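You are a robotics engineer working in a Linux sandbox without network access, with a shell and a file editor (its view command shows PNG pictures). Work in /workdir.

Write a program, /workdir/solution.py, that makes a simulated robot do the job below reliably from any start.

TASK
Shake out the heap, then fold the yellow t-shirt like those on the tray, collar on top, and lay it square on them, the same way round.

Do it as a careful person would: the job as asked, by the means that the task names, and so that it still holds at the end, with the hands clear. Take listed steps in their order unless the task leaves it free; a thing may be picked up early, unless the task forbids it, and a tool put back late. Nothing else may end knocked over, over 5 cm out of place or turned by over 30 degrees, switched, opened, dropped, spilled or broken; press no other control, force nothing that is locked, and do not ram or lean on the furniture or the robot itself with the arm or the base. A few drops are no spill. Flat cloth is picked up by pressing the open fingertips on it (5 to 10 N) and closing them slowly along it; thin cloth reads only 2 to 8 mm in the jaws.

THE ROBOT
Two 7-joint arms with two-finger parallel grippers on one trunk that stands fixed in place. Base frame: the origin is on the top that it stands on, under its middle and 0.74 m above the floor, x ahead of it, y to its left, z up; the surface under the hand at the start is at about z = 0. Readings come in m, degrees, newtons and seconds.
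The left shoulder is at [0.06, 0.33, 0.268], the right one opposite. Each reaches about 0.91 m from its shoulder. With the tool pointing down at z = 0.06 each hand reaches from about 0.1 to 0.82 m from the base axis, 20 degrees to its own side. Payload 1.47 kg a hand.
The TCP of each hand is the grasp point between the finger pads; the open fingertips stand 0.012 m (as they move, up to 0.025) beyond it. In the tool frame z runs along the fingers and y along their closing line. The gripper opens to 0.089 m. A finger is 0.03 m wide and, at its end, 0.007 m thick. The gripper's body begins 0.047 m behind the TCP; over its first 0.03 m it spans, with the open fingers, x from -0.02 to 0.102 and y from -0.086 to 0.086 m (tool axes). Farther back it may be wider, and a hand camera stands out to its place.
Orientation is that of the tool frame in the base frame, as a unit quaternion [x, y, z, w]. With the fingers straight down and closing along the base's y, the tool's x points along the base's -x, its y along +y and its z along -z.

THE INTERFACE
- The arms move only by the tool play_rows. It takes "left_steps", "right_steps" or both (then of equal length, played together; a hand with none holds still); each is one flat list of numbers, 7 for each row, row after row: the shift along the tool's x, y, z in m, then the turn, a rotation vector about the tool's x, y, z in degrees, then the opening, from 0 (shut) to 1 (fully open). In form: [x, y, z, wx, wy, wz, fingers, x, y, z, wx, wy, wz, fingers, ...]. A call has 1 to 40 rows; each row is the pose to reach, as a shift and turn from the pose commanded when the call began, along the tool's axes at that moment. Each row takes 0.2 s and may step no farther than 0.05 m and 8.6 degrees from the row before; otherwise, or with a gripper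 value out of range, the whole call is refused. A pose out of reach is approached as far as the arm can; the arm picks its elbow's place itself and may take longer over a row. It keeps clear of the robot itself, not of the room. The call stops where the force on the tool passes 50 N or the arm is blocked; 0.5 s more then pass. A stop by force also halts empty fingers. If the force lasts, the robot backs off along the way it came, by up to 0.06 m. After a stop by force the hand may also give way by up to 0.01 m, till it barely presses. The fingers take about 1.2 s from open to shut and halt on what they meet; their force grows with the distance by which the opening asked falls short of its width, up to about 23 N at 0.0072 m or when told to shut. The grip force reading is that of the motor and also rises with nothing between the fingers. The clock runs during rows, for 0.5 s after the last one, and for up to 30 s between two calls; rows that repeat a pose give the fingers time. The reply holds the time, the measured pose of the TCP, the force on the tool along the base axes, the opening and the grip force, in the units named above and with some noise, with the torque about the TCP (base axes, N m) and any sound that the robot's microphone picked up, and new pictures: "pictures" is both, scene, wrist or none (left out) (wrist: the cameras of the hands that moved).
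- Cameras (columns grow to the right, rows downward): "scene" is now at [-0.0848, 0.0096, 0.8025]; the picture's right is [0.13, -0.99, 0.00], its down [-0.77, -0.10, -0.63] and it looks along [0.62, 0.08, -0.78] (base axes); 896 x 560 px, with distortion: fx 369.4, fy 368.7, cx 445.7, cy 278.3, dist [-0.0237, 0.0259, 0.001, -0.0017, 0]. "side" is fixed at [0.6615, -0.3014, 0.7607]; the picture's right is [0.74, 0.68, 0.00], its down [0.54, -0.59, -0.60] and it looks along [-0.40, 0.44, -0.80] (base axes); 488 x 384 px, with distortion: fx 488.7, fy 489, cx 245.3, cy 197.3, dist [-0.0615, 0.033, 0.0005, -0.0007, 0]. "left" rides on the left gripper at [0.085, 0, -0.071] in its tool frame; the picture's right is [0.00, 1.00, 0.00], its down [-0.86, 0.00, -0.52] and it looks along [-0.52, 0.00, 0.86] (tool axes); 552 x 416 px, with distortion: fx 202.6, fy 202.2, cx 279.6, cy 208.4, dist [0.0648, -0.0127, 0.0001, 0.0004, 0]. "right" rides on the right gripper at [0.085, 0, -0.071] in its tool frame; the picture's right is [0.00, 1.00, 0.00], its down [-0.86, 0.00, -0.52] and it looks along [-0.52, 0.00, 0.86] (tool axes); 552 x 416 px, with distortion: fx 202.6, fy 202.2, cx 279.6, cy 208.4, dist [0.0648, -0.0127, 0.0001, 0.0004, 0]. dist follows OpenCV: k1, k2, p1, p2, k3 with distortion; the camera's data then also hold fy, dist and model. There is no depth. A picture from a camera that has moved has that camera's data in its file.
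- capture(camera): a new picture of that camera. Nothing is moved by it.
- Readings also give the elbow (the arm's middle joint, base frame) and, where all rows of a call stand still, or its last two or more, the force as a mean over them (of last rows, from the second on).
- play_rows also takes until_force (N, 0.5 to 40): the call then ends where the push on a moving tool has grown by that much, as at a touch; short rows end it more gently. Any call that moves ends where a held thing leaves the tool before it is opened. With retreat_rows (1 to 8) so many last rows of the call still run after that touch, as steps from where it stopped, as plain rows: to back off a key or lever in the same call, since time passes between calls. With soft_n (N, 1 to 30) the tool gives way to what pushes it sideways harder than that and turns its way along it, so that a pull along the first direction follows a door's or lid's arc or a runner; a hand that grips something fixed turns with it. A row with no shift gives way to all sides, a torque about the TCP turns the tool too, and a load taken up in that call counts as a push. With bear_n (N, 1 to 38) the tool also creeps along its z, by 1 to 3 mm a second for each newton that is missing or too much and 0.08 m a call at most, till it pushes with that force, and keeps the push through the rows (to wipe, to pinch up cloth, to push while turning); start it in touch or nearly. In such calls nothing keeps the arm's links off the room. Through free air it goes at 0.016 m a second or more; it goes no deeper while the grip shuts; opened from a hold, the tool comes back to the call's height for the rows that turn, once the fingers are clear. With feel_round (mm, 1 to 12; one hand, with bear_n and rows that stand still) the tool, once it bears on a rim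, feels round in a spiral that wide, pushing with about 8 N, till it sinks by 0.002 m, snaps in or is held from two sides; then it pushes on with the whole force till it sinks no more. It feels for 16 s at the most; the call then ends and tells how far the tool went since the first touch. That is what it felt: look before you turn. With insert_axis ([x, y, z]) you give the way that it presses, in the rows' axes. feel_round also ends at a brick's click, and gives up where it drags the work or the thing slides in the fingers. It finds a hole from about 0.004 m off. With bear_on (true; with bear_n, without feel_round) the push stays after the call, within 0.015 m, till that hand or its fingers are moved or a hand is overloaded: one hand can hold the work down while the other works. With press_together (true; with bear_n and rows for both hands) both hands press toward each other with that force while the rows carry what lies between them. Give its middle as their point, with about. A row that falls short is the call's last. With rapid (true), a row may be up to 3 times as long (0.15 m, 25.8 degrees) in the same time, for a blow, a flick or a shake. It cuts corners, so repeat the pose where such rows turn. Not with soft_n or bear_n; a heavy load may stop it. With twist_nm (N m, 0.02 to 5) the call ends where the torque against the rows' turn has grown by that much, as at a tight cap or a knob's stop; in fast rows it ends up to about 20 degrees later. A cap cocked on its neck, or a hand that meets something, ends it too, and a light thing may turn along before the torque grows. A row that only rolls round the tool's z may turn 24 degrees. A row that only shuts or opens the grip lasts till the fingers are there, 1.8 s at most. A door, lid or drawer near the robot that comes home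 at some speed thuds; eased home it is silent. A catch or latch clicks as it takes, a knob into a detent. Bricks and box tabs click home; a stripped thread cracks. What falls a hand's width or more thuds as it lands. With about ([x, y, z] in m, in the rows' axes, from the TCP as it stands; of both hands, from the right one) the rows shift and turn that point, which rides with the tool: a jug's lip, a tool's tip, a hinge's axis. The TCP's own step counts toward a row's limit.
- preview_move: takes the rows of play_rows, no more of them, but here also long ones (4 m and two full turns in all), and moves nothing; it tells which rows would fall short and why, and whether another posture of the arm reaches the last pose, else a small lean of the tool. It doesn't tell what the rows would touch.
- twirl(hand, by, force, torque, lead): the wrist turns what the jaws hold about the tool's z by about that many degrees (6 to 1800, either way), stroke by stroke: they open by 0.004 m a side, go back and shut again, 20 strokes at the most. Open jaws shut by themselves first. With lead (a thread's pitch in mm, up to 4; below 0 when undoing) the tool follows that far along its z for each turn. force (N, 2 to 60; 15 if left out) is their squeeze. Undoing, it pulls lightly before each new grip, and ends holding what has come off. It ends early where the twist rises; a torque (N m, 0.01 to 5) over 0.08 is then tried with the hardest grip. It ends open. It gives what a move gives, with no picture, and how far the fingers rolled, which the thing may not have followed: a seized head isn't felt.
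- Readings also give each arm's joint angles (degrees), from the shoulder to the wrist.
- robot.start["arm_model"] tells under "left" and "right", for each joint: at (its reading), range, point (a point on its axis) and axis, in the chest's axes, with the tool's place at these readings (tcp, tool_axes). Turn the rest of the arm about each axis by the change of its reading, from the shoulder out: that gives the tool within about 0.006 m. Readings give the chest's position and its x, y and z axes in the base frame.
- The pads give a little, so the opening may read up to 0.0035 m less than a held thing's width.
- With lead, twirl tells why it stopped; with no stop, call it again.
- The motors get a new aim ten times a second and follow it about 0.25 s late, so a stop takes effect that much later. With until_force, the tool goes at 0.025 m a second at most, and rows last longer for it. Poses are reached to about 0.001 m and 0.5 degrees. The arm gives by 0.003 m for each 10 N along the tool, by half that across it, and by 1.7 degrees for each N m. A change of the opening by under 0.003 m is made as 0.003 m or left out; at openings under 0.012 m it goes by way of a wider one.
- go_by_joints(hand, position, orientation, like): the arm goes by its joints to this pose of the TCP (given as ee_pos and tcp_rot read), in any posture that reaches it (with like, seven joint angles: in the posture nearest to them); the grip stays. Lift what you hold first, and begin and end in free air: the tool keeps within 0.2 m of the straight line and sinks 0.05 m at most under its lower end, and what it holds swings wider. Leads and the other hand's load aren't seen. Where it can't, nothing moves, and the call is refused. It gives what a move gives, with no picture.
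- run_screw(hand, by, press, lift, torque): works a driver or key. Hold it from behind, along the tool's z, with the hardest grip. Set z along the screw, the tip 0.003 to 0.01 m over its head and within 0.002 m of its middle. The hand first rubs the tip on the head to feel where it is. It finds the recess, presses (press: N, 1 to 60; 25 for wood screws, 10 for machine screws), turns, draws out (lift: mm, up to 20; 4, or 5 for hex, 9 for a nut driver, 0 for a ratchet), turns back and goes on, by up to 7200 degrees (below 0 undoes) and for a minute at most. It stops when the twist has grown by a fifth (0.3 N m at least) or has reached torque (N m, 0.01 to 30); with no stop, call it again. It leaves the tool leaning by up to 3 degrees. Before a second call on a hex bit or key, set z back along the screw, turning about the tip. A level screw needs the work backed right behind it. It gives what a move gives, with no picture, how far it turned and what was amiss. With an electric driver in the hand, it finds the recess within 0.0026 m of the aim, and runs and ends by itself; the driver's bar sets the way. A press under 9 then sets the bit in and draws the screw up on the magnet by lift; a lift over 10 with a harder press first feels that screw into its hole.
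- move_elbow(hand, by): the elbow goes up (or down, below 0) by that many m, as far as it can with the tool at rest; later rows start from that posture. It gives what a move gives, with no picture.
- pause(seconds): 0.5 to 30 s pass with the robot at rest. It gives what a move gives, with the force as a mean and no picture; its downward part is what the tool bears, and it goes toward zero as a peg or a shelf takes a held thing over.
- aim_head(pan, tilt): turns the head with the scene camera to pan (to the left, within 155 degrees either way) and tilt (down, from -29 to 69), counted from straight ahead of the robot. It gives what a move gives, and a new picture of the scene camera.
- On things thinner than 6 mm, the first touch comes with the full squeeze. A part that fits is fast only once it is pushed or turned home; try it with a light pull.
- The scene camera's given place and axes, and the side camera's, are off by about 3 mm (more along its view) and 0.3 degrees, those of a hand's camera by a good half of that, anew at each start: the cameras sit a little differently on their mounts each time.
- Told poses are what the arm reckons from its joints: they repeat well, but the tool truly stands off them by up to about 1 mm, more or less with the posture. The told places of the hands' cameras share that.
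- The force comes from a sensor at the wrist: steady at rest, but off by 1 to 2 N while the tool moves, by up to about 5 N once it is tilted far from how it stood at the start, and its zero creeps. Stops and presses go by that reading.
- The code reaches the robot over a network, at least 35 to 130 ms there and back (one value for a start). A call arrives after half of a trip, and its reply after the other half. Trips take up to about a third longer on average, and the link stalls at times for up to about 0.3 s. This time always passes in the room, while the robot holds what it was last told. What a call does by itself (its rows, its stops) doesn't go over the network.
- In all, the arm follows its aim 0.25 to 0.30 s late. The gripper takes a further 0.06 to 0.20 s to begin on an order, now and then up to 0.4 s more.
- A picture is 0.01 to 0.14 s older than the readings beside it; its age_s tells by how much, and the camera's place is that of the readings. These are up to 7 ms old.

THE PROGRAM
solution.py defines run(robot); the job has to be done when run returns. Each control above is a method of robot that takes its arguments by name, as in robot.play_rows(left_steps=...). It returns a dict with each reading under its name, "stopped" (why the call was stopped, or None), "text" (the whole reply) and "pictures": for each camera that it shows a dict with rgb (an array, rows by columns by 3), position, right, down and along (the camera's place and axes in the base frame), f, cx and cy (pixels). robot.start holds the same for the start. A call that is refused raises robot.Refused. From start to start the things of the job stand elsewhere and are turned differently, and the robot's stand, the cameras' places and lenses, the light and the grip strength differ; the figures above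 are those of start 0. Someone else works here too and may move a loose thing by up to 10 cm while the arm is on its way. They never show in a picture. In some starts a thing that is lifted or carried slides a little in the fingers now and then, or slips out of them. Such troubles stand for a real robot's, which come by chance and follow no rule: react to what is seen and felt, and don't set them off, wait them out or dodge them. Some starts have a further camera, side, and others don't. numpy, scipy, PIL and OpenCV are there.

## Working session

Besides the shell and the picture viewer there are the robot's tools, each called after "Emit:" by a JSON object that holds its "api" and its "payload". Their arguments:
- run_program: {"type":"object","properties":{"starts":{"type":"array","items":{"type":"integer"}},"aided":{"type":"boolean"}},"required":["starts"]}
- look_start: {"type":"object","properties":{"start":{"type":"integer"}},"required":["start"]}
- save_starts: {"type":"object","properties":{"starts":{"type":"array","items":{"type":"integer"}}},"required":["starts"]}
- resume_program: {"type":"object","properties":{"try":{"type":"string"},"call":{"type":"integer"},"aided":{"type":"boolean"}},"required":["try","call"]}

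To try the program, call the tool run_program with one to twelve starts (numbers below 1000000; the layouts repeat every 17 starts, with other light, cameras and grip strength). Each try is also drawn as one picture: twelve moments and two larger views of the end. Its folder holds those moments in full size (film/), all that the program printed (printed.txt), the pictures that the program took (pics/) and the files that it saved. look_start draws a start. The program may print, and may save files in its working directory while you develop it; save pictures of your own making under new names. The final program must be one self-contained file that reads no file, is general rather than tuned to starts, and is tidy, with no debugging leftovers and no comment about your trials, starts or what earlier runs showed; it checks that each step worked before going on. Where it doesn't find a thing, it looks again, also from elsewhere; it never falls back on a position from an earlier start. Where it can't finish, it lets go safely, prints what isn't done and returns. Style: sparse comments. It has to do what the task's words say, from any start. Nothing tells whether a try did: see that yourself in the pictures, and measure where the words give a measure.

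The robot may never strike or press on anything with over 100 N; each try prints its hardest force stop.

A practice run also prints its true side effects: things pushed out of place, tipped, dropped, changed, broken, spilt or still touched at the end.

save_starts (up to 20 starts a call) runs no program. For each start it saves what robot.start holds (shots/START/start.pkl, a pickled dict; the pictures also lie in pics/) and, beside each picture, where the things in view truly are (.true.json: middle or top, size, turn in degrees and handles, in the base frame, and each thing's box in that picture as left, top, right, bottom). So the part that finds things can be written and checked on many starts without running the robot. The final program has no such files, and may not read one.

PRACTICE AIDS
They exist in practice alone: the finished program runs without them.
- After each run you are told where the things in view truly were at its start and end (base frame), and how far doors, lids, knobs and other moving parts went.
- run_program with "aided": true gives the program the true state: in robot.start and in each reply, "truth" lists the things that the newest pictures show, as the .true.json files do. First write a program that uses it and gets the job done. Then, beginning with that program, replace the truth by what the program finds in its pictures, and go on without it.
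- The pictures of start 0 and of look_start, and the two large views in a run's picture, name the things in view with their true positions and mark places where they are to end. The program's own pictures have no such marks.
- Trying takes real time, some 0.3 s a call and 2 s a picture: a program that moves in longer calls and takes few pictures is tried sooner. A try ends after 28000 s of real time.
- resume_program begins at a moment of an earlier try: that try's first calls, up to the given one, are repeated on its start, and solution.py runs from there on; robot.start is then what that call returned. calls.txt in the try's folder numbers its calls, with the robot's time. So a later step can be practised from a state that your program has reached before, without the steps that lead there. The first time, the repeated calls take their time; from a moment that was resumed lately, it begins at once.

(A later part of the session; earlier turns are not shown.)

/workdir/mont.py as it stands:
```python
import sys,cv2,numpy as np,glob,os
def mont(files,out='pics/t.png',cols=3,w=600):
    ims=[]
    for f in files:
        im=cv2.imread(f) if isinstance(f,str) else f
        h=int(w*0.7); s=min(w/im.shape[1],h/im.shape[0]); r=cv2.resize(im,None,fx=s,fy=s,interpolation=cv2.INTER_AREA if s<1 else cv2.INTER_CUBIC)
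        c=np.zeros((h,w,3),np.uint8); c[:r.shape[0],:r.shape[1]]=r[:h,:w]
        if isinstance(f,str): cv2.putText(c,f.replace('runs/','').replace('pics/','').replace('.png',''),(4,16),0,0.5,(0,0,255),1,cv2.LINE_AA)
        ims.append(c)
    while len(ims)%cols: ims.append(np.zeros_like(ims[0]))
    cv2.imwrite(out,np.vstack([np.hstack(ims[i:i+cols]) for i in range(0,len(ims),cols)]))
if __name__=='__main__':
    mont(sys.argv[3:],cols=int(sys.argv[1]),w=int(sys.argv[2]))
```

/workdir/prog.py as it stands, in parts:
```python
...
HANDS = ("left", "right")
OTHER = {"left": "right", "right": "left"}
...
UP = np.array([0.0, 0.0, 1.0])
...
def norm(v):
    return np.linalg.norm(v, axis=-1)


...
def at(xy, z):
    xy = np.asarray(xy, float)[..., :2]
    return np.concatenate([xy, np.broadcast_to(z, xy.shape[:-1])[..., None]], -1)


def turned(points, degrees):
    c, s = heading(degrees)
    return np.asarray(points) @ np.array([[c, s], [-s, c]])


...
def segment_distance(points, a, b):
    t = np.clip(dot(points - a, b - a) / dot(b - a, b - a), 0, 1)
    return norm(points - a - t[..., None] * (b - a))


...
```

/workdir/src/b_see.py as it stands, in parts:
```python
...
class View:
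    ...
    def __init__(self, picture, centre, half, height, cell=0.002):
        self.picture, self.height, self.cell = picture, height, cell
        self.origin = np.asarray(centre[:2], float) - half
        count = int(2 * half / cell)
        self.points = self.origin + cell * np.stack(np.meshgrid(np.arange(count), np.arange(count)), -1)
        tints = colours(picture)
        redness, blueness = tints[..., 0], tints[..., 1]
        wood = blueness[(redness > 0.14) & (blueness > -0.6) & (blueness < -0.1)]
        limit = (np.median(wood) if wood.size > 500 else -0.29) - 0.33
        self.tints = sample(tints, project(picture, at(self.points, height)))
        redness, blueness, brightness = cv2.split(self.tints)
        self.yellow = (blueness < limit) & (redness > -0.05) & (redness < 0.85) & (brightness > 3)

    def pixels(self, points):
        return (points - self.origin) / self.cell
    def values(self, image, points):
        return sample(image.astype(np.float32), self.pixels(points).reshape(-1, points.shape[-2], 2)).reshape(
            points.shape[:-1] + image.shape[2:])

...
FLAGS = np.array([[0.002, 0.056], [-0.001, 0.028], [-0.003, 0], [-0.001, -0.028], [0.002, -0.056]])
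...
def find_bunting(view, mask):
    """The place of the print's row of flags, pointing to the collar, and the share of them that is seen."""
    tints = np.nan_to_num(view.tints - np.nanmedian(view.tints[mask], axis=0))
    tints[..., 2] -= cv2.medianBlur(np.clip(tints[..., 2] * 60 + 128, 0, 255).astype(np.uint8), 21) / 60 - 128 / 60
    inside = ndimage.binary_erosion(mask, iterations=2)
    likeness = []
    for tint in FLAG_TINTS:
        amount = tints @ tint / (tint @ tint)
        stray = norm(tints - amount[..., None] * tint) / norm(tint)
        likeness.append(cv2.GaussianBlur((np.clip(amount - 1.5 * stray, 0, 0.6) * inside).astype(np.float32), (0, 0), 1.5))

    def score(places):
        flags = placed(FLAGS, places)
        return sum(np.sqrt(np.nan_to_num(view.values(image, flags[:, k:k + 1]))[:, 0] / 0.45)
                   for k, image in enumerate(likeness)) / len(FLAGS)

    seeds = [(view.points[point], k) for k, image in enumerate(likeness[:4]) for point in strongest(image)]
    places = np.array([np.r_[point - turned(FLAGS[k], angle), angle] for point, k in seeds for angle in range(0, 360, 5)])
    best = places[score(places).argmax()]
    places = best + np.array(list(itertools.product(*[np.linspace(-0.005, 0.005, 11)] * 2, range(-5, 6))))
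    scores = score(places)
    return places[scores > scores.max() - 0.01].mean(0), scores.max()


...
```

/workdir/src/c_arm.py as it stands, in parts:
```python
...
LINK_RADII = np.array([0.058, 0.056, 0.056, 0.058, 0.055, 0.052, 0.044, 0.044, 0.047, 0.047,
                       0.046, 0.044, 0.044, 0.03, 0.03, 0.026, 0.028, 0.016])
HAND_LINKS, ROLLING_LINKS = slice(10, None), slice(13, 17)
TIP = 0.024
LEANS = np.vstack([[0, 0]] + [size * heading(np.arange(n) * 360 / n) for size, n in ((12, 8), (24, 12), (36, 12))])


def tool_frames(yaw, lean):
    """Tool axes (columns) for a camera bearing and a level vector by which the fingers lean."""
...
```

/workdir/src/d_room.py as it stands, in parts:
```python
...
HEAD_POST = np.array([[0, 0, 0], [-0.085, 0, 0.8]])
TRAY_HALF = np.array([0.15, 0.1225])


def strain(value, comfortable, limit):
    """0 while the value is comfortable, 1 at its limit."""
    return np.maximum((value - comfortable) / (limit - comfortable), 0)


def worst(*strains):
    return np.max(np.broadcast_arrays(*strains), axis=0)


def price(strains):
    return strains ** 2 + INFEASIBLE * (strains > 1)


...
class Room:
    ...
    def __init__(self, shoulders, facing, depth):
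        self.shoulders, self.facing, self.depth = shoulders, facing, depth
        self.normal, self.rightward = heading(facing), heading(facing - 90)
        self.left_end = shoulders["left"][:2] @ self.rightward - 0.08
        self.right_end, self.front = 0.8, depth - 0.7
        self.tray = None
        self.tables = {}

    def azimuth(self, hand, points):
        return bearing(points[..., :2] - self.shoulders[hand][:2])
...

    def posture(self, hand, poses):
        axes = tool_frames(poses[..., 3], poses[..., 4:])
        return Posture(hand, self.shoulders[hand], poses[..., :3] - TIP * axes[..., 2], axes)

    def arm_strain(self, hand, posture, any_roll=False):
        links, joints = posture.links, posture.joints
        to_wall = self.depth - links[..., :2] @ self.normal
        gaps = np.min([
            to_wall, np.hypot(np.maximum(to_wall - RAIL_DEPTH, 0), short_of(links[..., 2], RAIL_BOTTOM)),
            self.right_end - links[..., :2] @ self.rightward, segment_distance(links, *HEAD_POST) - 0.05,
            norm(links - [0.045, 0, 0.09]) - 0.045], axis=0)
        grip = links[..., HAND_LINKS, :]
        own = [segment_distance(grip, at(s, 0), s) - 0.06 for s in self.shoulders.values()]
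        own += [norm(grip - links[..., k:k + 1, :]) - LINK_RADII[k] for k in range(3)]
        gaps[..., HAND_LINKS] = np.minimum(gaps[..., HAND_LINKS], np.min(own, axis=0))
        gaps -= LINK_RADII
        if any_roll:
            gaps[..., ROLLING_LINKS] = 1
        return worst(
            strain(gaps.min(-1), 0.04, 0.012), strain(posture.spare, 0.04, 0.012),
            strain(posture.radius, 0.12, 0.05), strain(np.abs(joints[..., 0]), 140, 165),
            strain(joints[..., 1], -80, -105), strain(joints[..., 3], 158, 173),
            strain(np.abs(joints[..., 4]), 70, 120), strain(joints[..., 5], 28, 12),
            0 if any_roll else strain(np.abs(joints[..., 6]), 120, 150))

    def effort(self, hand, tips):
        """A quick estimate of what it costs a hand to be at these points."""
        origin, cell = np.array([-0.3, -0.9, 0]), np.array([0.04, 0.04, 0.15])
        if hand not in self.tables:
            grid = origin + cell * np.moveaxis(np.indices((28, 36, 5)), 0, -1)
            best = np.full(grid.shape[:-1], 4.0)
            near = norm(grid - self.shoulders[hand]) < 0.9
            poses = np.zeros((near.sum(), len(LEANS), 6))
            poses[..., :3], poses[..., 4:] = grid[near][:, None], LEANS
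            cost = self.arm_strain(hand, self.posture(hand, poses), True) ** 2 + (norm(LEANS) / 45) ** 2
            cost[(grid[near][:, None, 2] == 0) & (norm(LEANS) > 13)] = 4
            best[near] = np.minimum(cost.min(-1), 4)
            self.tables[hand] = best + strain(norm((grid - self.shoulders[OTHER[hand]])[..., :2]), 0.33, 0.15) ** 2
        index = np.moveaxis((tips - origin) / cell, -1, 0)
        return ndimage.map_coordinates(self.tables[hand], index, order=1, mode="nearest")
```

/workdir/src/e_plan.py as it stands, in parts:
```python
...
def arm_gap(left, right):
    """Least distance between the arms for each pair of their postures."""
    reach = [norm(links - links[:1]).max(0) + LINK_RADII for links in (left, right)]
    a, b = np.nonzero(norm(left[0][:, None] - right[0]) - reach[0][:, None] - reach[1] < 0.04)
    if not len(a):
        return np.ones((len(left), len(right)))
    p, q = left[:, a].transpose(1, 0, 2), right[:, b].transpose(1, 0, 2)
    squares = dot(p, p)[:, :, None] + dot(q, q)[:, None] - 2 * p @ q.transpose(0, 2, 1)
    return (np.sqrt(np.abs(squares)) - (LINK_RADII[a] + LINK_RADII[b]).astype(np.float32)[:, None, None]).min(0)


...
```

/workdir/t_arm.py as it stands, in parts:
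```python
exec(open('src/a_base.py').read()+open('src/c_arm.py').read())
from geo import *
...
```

View /workdir/pics/t.png

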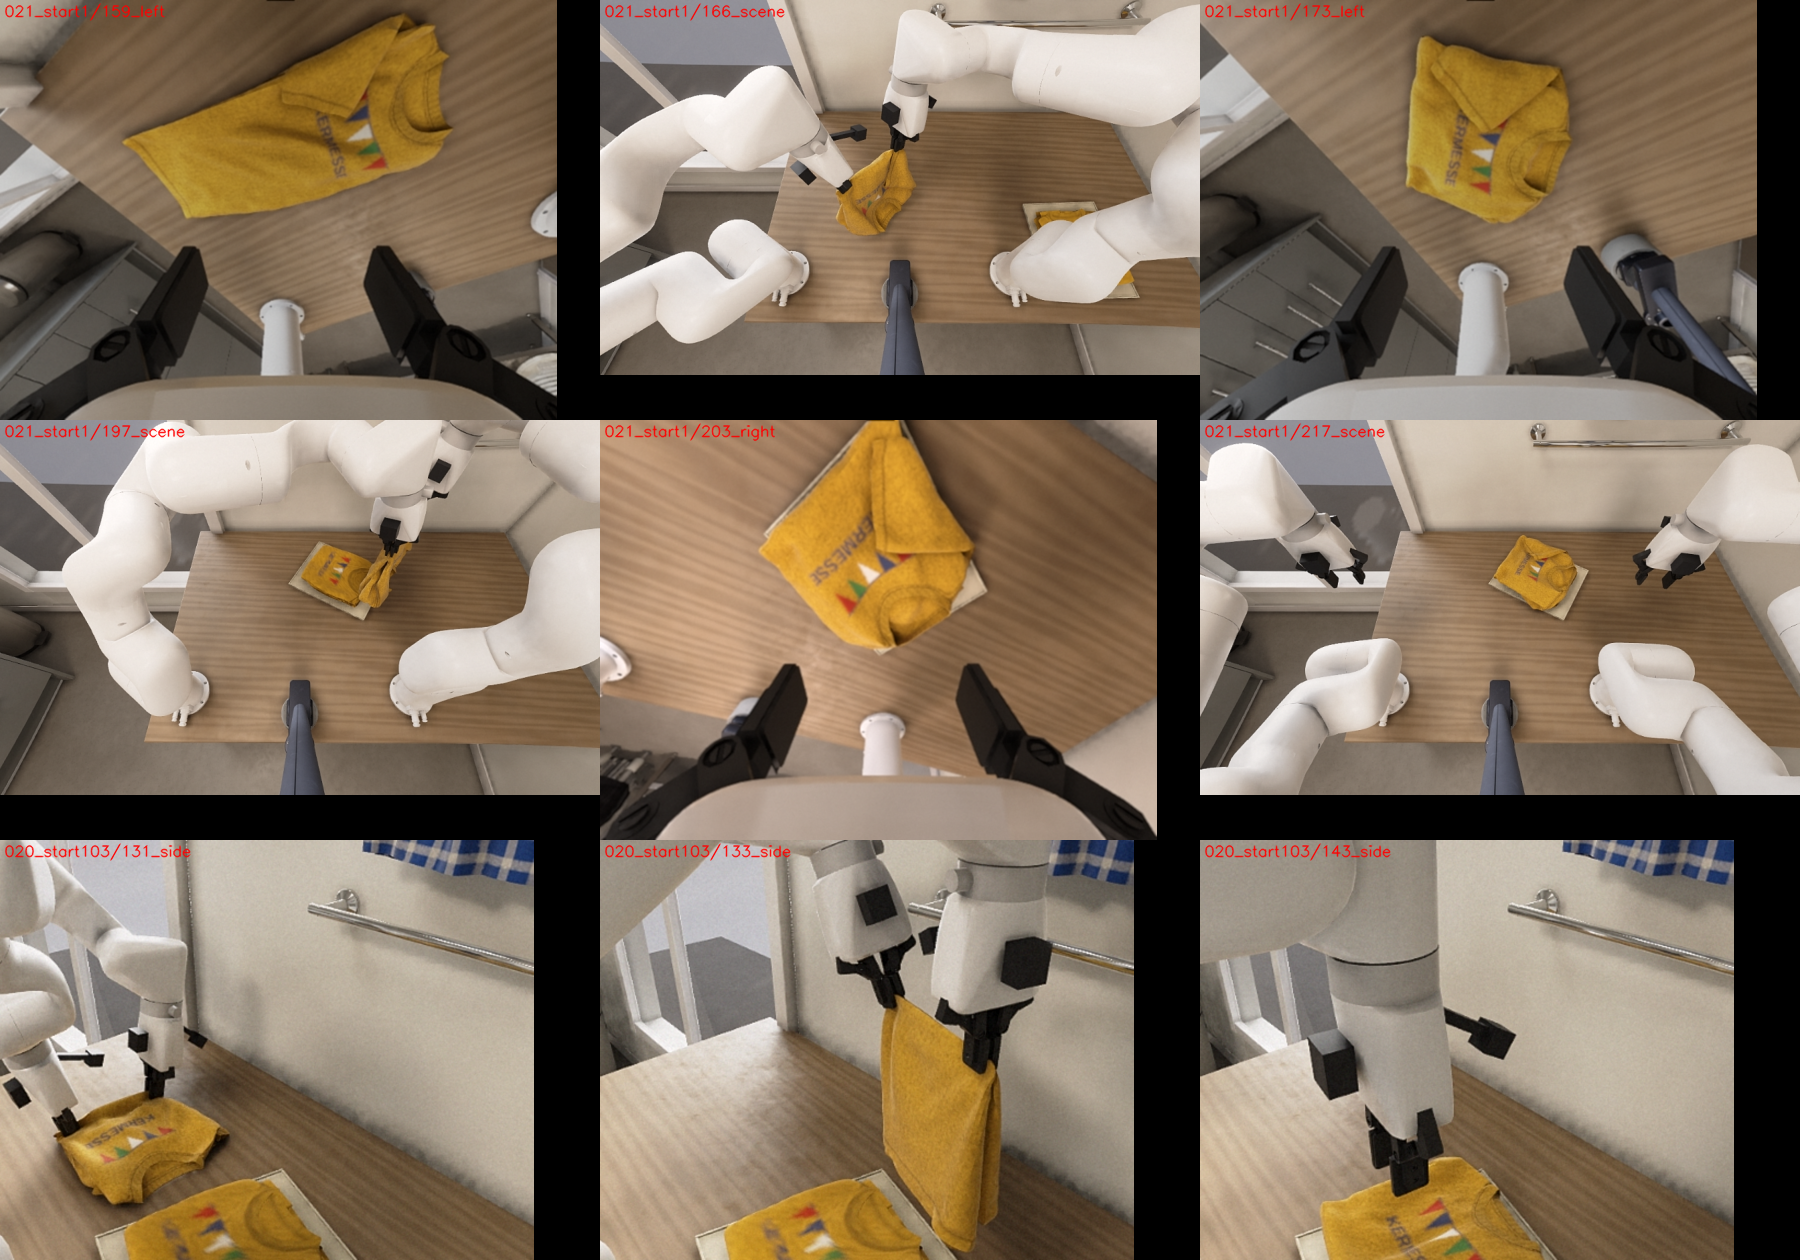

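```bash
cd /workdir && cp -r src src_021 && python3 - <<'EOF'
import re
def sub(f,a,b,n=1):
    s=open(f).read(); assert s.count(a)>=1,(f,a); open(f,'w').write(s.replace(a,b) if n==0 else s.replace(a,b,n))
# --- seeing
sub('src/b_see.py','''        self.yellow = (blueness < limit) & (redness > -0.05) & (redness < 0.85) & (brightness > 3)
''','''        self.yellow = (blueness < limit) & (redness > -0.05) & (redness < 0.85) & (brightness > 3)
        self.wood = (np.abs(blueness - limit - 0.33) < 0.15) & (redness > 0.12)
''')
sub('src/b_see.py','''    """The place of the print's row of flags, pointing to the collar, and the share of them that is seen."""''',
'''    """The place of the print's row of flags, pointing to the collar, and how well each flag is seen."""''')
sub('src/b_see.py','''        return sum(np.sqrt(np.nan_to_num(view.values(image, flags[:, k:k + 1]))[:, 0] / 0.45)
                   for k, image in enumerate(likeness)) / len(FLAGS)
''','''        return np.hstack([np.sqrt(np.nan_to_num(view.values(image, flags[:, k:k + 1])) / 0.45)
                          for k, image in enumerate(likeness)])
''')
sub('src/b_see.py','''    best = places[score(places).argmax()]
''','''    best = places[score(places).mean(1).argmax()]
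''')
sub('src/b_see.py','''    scores = score(places)
    return places[scores > scores.max() - 0.01].mean(0), scores.max()
''','''    scores = score(places).mean(1)
    best = places[scores > scores.max() - 0.01].mean(0)
    return best, score(best[None])[0]
''')
# --- room
sub('src/d_room.py','''        own = [segment_distance(grip, at(s, 0), s) - 0.06 for s in self.shoulders.values()]
''','''        own = [segment_distance(grip, at(s, 0), s) - (0.08 if name == hand else 0.12) for name, s in self.shoulders.items()]
''')
sub('src/d_room.py','''        self.tables = {}
''','''        self.tables = {}
        self.blind_spots = None
''')
sub('src/d_room.py','''    def posture(self, hand, poses):
''','''    def note_blind_spots(self, eye, poses):
        """Maps what the arms in these poses hide from the head."""
        balls = [([0.045, 0, 0.09], 0.04)]
        for hand, shoulder in self.shoulders.items():
            balls += zip(self.posture(hand, poses[hand]).links, LINK_RADII + 0.01)
            balls += [(shoulder * [1, 1, share], 0.07) for share in (0.3, 0.7, 1)]
        points = at(MAP_ORIGIN[:2] + 0.02 * np.moveaxis(np.indices((56, 72)), 0, -1), 0)
        gaps = [segment_distance(np.array(centre), eye, points) - radius for centre, radius in balls]
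        self.blind_spots = 1.0 * (np.min(gaps, axis=0) < 0)

    def hidden(self, points):
        index = np.moveaxis((points - MAP_ORIGIN[:2]) / 0.02, -1, 0)
        return ndimage.map_coordinates(self.blind_spots, index, order=1, mode="nearest")

    def posture(self, hand, poses):
''')
sub('src/d_room.py','''        origin, cell = np.array([-0.3, -0.9, 0]), np.array([0.04, 0.04, 0.15])
''','''        cell = np.array([0.04, 0.04, 0.15])
''')
sub('src/d_room.py','grid = origin + cell','grid = MAP_ORIGIN + cell')
sub('src/d_room.py','(tips - origin) / cell','(tips - MAP_ORIGIN) / cell')
sub('src/d_room.py','''TRAY_HALF = np.array([0.15, 0.1225])
''','''TRAY_HALF = np.array([0.15, 0.1225])
MAP_ORIGIN = np.array([-0.3, -0.9, 0])
''')
# --- planning
sub('src/e_plan.py','''    reach = [norm(links - links[:1]).max(0) + LINK_RADII for links in (left, right)]
''','''    radii = LINK_RADII + 0.03 * (np.arange(len(LINK_RADII)) < 5)
    reach = [norm(links - links[:1]).max(0) + radii for links in (left, right)]
''')
sub('src/e_plan.py','(LINK_RADII[a] + LINK_RADII[b])','(radii[a] + radii[b])')
open('src/e_plan.py','a').write('''

def viewing_pose(room, rest, points):
    """The hand, and its pose, whose camera sees all these points from as straight above as it can."""
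    centre = points.mean(0)
    poses = np.array([np.r_[centre[:2] + turned(shift, yaw), height, yaw, lean] for yaw, height, shift, lean in itertools.product(
        range(0, 360, 20), (0.27, 0.33, 0.39), 0.06 * np.mgrid[-1:3, -2:3].reshape(2, -1).T, LEANS[[0, 1, 3, 5, 7]])])
    axes = tool_frames(poses[:, 3], poses[:, 4:])
    lens = poses[:, :3] + axes @ (LENS - TIP * UP)
    x, y, z = np.moveaxis((points - lens[:, None]) @ axes, -1, 0)
    cut_off = worst(strain(-x / z, 0.7, 0.85), strain(x / z, 0.12, 0.22), strain(np.abs(y) / (0.86 * z - 0.52 * x), 0.95, 1.2))
    quality = 6 * cut_off.max(-1) + (norm(lens[:, :2] - centre[:2]) / 0.2) ** 2 + 3 * poses[:, 2] + norm(poses[:, 4:]) / 40
    costs = []
    for hand in HANDS:
        posture, other = room.posture(hand, poses), room.posture(OTHER[hand], rest[OTHER[hand]][None])
        near = strain(arm_gap(posture.links, other.links)[:, 0], 0.06, 0.015)
        costs.append(quality + 2 * price(room.arm_strain(hand, posture)) + price(near) + strain(np.abs(posture.joints[:, 6]), 45, 135))
    which, k = np.unravel_index(np.argmin(costs), np.shape(costs))
    return HANDS[which], poses[k]
''')
sub('src/c_arm.py','TIP = 0.024\n','TIP = 0.024\nLENS = np.array([0.085, 0, -0.071])\n')
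EOF
cat t_mock.py t_ims.py; grep -h "^wall\|^edges\|^tray" runs/021_start*/log.txt | cut -c1-100 | head -50
```

```text
import sys,pickle,json,time,glob,numpy as np,cv2
import prog
from prog import *
prog.ROUNDS=9
VERB=len(sys.argv)>2
def lg(*a):
    if VERB and a[0]!='   ' and a[0]!='  travel': print(*[np.round(x,3).tolist() if isinstance(x,(np.ndarray,float)) else x for x in a])
    if a[0]=='  travel' and a[1]>=100: print('   BAD TRAVEL',a[1])
    if a[0] in('setback','NOT DONE'): print('   ',*a)
prog.log=lg
class Mock:
    class Refused(Exception): pass
    def __init__(s,n):
        s.start=pickle.load(open(f'shots/{n}/start.pkl','rb')); s.r=dict(s.start); s.r['stopped']=None; s.r['text']=''; s.room=None
    def sync(s,h):
        s.r[h+'_joint angles']=s.job.room.posture(h,s.job.arms.__class__.pose(type('A',(),{'frame':lambda self,h:(np.array(s.r[h+'_ee_pos']),Rotation.from_quat(s.r[h+'_tcp_rot']))})(),h)).joints.tolist()
    def play_rows(s,**k):
        s.r=dict(s.r)
        for h in HANDS:
            if h+'_steps' in k:
                rows=np.reshape(k[h+'_steps'],(-1,7)); assert len(rows)<=40
                f=3 if k.get('rapid') else 1
                d=np.diff(np.vstack([np.zeros(7),rows]),axis=0)
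                R=Rotation.from_rotvec(np.vstack([[0,0,0],rows[:,3:6]]),degrees=True)
                ang=np.degrees((R[:-1].inv()*R[1:]).magnitude())
                if norm(d[:,:3]).max()>0.05*f or ang.max()>8.6*f: print('   REFUSE',norm(d[:,:3]).max(),ang.max())
                r=Rotation.from_quat(s.r[h+'_tcp_rot'])
                s.r[h+'_ee_pos']=np.array(s.r[h+'_ee_pos'])+r.apply(rows[-1,:3]); s.r[h+'_tcp_rot']=(r*R[-1]).as_quat()
                s.r[h+'_gripper_width']=max(rows[-1,6]*0.089,0.005); s.sync(h); n=len(rows)
        s.r['t']+=0.2*n+0.6
        return s.r
    def go_by_joints(s,hand,position,orientation,like):
        s.r=dict(s.r); s.r[hand+'_ee_pos']=position; s.r[hand+'_tcp_rot']=orientation; s.sync(hand); s.r['t']+=3; return s.r
    def aim_head(s,**k): return s.start
def region(polys):
    m=np.zeros((700,700),np.uint8); o=np.array([-0.4,-0.9]); c=0.0025
    for p in polys: cv2.fillPoly(m,[((p-o)/c).round().astype(np.int32)],1)
    return Region(m>0,o,c)
def rect(a,b,w): return np.array([[a,-w],[b,-w],[b,w],[a,w]])
class MJob(Job):
    def __init__(s,robot,n):
        Job.__init__(s,robot); robot.job=s; s.rng=np.random.default_rng(n)
        T=[t for f in glob.glob(f'shots/*/pics/*.true.json') if int(f.split('/')[1])%17==n%17 for t in json.load(open(f))['things']]
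        h=[t for t in T if t['name'].startswith('yellow')][0]; p=[t for t in T if t['name'].startswith('folded')]
        p=p or [{'centre':[0.0,-0.6] if n%17 in (1,4,5,8,16) else [0.42,-0.48],'yaw':-90 if n%17 in (1,4,5,8,16) else -40}]
        s.tr=np.r_[np.mean([t['centre'][:2] for t in p],0),wrap(np.mean([t['yaw'] for t in p])+90)]
        if n%17 not in(1,4,5,8,16) and not 0<s.tr[2]<90: s.tr[2]=wrap(s.tr[2]+180)
        s.seen=(region([placed(rect(-0.07,0.07,0.09),np.r_[h['centre'][:2],s.room.facing])]),None); s.room.tray=s.tr; s.room.front=s.room.depth-0.78; s.room.right_end=0.94 if s.room.facing>20 else 0.87; s.stage=[]
    def look_at_tray(s,guess,height=0):
        s.close_look(s.room.tray); s.pile=Oblong(region([placed(rect(-0.12,0.12,0.105),s.room.tray)]),s.room.tray+0.); return True
    def draw(s,ch,reg):
        im=np.full((330,420,3),255,np.uint8); px=lambda p:np.round(np.c_[(0.55-np.atleast_2d(p)[:,1])/0.0035,(0.85-np.atleast_2d(p)[:,0])/0.0035]).astype(np.int32)
        r=s.room; cv2.polylines(im,[px(r.depth*r.normal+np.outer([-2,2],r.rightward))],0,(0,0,0),2)
        for c in r.shoulders.values(): cv2.circle(im,px(c[:2])[0],17,(150,150,150),-1)
        cv2.circle(im,px(np.array([0.,0]))[0],14,(50,50,50),-1)
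        cv2.fillPoly(im,[px(placed(rect(-.15,.15,.1225),r.tray))],(200,200,200)); cv2.fillPoly(im,[px(reg.outline)],(0,200,240))
        if ch:
            for h,p in zip(ch.hands,ch.carry.points):
                col=(255,0,0) if h=='left' else (0,0,255); cv2.circle(im,px(p)[0],4,col,-1); cv2.polylines(im,[px(ch.plan.poses[h][:,:2])],0,col,1)
            cv2.putText(im,f'{ch.cost:.1f}',(5,20),0,0.6,(0,0,0),1)
        s.ims=getattr(s,'ims',[])+[im]
    def picture(s,c): return None
    def has_moved(s,r): return False
    def look(s): s.arms.park(); return s.seen
    def look_at_folded(s,place,height): s.close_look(place); return Oblong(*s.seen)
    def perform(s,ch,reg,*a,**k):
        s.draw(ch,reg)
        Job.perform(s,ch,reg,*a,**k); c,p=ch.carry,ch.place; L=-c.profile[0,0]
        s.stage.append(f"{''.join(h[0] for h in ch.hands)}:{L:.2f}/{ch.cost:.1f}")
        if len(ch.hands)==1: s.seen=(region([placed(rect(-L,0.015,0.05),p)]),None)
        elif c.gap==0.52:
            m=s.rng.choice([1,-1]); A=np.array([-0.365,0.16*m]); u=s.rng.random(); B=(np.array([0.09,-0.06])*u+(1-u)*np.array([-0.04,-0.225]))*[1,m]
            an=bearing(B-A)+s.rng.choice([90,-90]); rot=p[2]-an
            sh=np.r_[p[:2]-turned((A+B)/2,rot),rot,an,(A-FLAT.centre)@heading(an)+0.012]
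            pts=folded(FLAT.points[::3],sh); m=np.zeros((700,700),np.uint8); q=((pts-[-0.4,-0.9])/0.0025).round().astype(int); m[q[:,1],q[:,0]]=1
            s.seen=(Region(cv2.morphologyEx(m,cv2.MORPH_CLOSE,np.ones((5,5)))>0,np.array([-0.4,-0.9]),0.0025),None)
        elif c.gap==0.41:
            side=c.sides[0]; pl=np.r_[placed([[-0.157,side*0.16]],p)[0],p[2]+90*side]
            pol=placed(SHIRT,pl); loc=local(pol,p); loc[:,0]=np.maximum(loc[:,0],-L-0.03)
            s.seen=(region([placed(loc,p)]),pl if s.rng.random()<0.7 else None)
        elif len(c.profile)==len(STRIP_PROFILE):
            side=c.sides[0]; pl=np.r_[placed([[-0.08,0]],p)[0],p[2]+90*side]
            s.seen=(region([placed(rect(-0.242,0.242,0.105),pl)]),np.r_[placed([[0.14,0]],pl)[0],pl[2]])
        else:
            pl=p+[0,0,180]; s.seen=(region([placed(rect(-0.122,0.122,0.107),pl)]),np.r_[placed([[0.02,0]],pl)[0],pl[2]])
_pt=prog.plan_travel
def pt(room,starts,goals):
    p=_pt(room,starts,goals)
    if not p.feasible:
        import os; pickle.dump((room.facing,room.depth,room.right_end,starts,goals),open(f'/tmp/bad_{len(glob.glob("/tmp/bad_*"))}.pkl','wb'))
    return p
prog.plan_travel=pt
import os
_f=prog.find_table_edge
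prog.find_table_edge=lambda p,f,d:_f(p,f,d) if len(f)>1 else (0,0,0)
prog.find_tray=lambda pic,g:(g,np.ones(4))
for n in eval(sys.argv[1]):
    t=time.time(); r=Mock(n); j=MJob(r,n)
    for step in (j.work,j.put_tray_back,j.arms.park):
        try: step()
        except (Hopeless,Setback) as e: print('   NOT DONE',e)
    pickle.dump(j.ims,open(f'/tmp/ims_{n}.pkl','wb'))
    print(n,'tray',j.tr.round(2),' '.join(j.stage),'sim',round(r.r['t']),'cpu',round(time.time()-t),flush=True)
import pickle,sys,numpy as np,cv2
rows=[]
for n in sys.argv[2:]:
    ims=pickle.load(open(f'/tmp/ims_{n}.pkl','rb')); a,b=eval(sys.argv[1]); ims=ims[a:b]; ims+=[ims[0]*0]*(b-a-len(ims)); rows.append(np.hstack(ims))
im=np.vstack(rows); s=min(1500/im.shape[1],1000/im.shape[0]); cv2.imwrite('pics/t.png',cv2.resize(im,None,fx=s,fy=s,interpolation=cv2.INTER_AREA))
wall 0.305 45.25 0.53
edges [0.154, -45.25, 0.96] [0.183, -135.0, 0.268]
tray [0.489, -0.51, 47.233] [0.7699999809265137, 0.640999972820282, 0.5759999752044678, 0.5929999947
wall 0.289 0.25 0.734
edges [0.144, -91.25, 0.864] [0.24, -179.75, 0.064]
tray [0.143, -0.542, 2.146] [0.8659999966621399, 0.5910000205039978, 0.335999995470047, 0.9729999899
tray [0.142, -0.541, 2.359] [0.8960000276565552, 0.5849999785423279, 0.5960000157356262, 0.963999986
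tray [0.478, -0.147, 240.293] [0.7429999709129333, 0.718999981880188, 0.8790000081062317, 0.31999999
tray [0.479, -0.147, 240.484] [0.3109999895095825, 0.6589999794960022, 0.33899998664855957, 0.037000
tray [0.477, -0.147, 240.482] [0.2709999978542328, 0.7310000061988831, 0.2840000092983246, 0.0320000
tray [0.477, -0.147, 240.5] [0.2759999930858612, 0.7279999852180481, 0.2840000092983246, 0.034000001
tray [0.479, -0.148, 240.025] [0.2770000100135803, 0.6729999780654907, 0.4050000011920929, 0.0320000
tray [0.476, -0.146, 240.832] [0.2639999985694885, 0.7089999914169312, 0.2370000034570694, 0.0419999
tray [0.478, -0.147, 240.521] [0.2930000126361847, 0.6859999895095825, 0.23899999260902405, 0.035999
wall 0.219 44.75 0.526
edges [0.179, -45.25, 0.872] [0.2, -135.0, 0.272]
tray [0.336, -0.397, 34.191] [0.8159999847412109, 0.5669999718666077, 0.6359999775886536, 0.75700002
wall 0.348 45.25 0.538
edges [0.17, -45.5, 0.972] [0.192, -134.75, 0.268]
tray [0.385, -0.526, 46.105] [0.9100000262260437, 0.6990000009536743, 0.527999997138977, 0.941999971
wall 0.342 44.75 0.522
edges [0.159, -45.0, 0.972] [0.187, -135.5, 0.268]
tray [0.435, -0.536, 60.15] [0.753000020980835, 0.7699999809265137, 0.4690000116825104, 0.8820000290
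wall 0.311 0.5 0.518
edges [0.084, -91.0, 0.856] [0.254, -180.25, 0.264]
tray [-0.057, -0.545, 11.126] [0.8690000176429749, 0.8759999871253967, 0.3240000009536743, 0.9689999
tray [-0.057, -0.544, 11.393] [0.8790000081062317, 0.8539999723434448, 0.6800000071525574, 0.7929999
wall 0.257 44.25 0.53
edges [0.167, -45.5, 0.968] [0.182, -135.25, 0.268]
tray [0.355, -0.418, 31.955] [0.8389999866485596, 0.6000000238418579, 0.5609999895095825, 0.79400002
wall 0.3 45.25 0.538
edges [0.166, -45.75, 0.972] [0.196, -134.75, 0.268]
tray [0.381, -0.424, 37.427] [0.8920000195503235, 0.8209999799728394, 0.5989999771118164, 0.84899997
wall 0.209 0.25 0.622
edges [0.128, -91.25, 0.86] [0.105, -179.75, 0.172]
tray [0.008, -0.545, 2.7] [0.6449999809265137, 0.7020000219345093, 0.25600001215934753, 0.9750000238
wall 0.358 0.25 0.578
edges [0.12, -91.0, 0.82] [0.138, -180.5, 0.22]
tray [0.105, -0.604, 336.682] [0.9779999852180481, 0.5609999895095825, 0.6430000066757202, 0.9100000
wall 0.283 45.25 0.53
edges [0.168, -45.25, 0.976] [0.183, -135.0, 0.276]
tray [0.347, -0.409, 33.859] [0.8309999704360962, 0.7170000076293945, 0.5299999713897705, 0.78299999
wall 0.331 0.5 0.526
edges [0.104, -90.75, 0.868] [0.252, -180.0, 0.272]
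tray [-0.047, -0.615, -3.844] [0.9139999747276306, 0.7440000176429749, 0.26899999380111694, 0.957000
```

```bash
cd /workdir && grep -h -B1 "^rim" runs/021_start*/log.txt | cut -c1-900; python3 mont.py 2 600 runs/021_start1/pics/182_right.png runs/021_start1/pics/191_right.png
```

```text
  picture right [('yellow', [[0.335, 0.065, 0.003], [0.287, 0.129, 0.014], [0.253, 0.178, 0.015], [0.382, 0.153, 0.018]], [0.267, 0.07, 0.008], 0.33, 0.043, [0.363, 0.18, 0.014], None), ('folded', None, None, None, None, [0.137, -0.548, 0.039], -87.0), ('folded', None, None, None, None, [0.147, -0.541, 0.018], -89.0), ('cream ', None, None, None, None, [0.142, -0.545, 0.006], -88.0)]
rim [0.143, -0.006] [0.7329999804496765, -0.00800000037997961, 0.8849999904632568, 0.029999999329447746]
```

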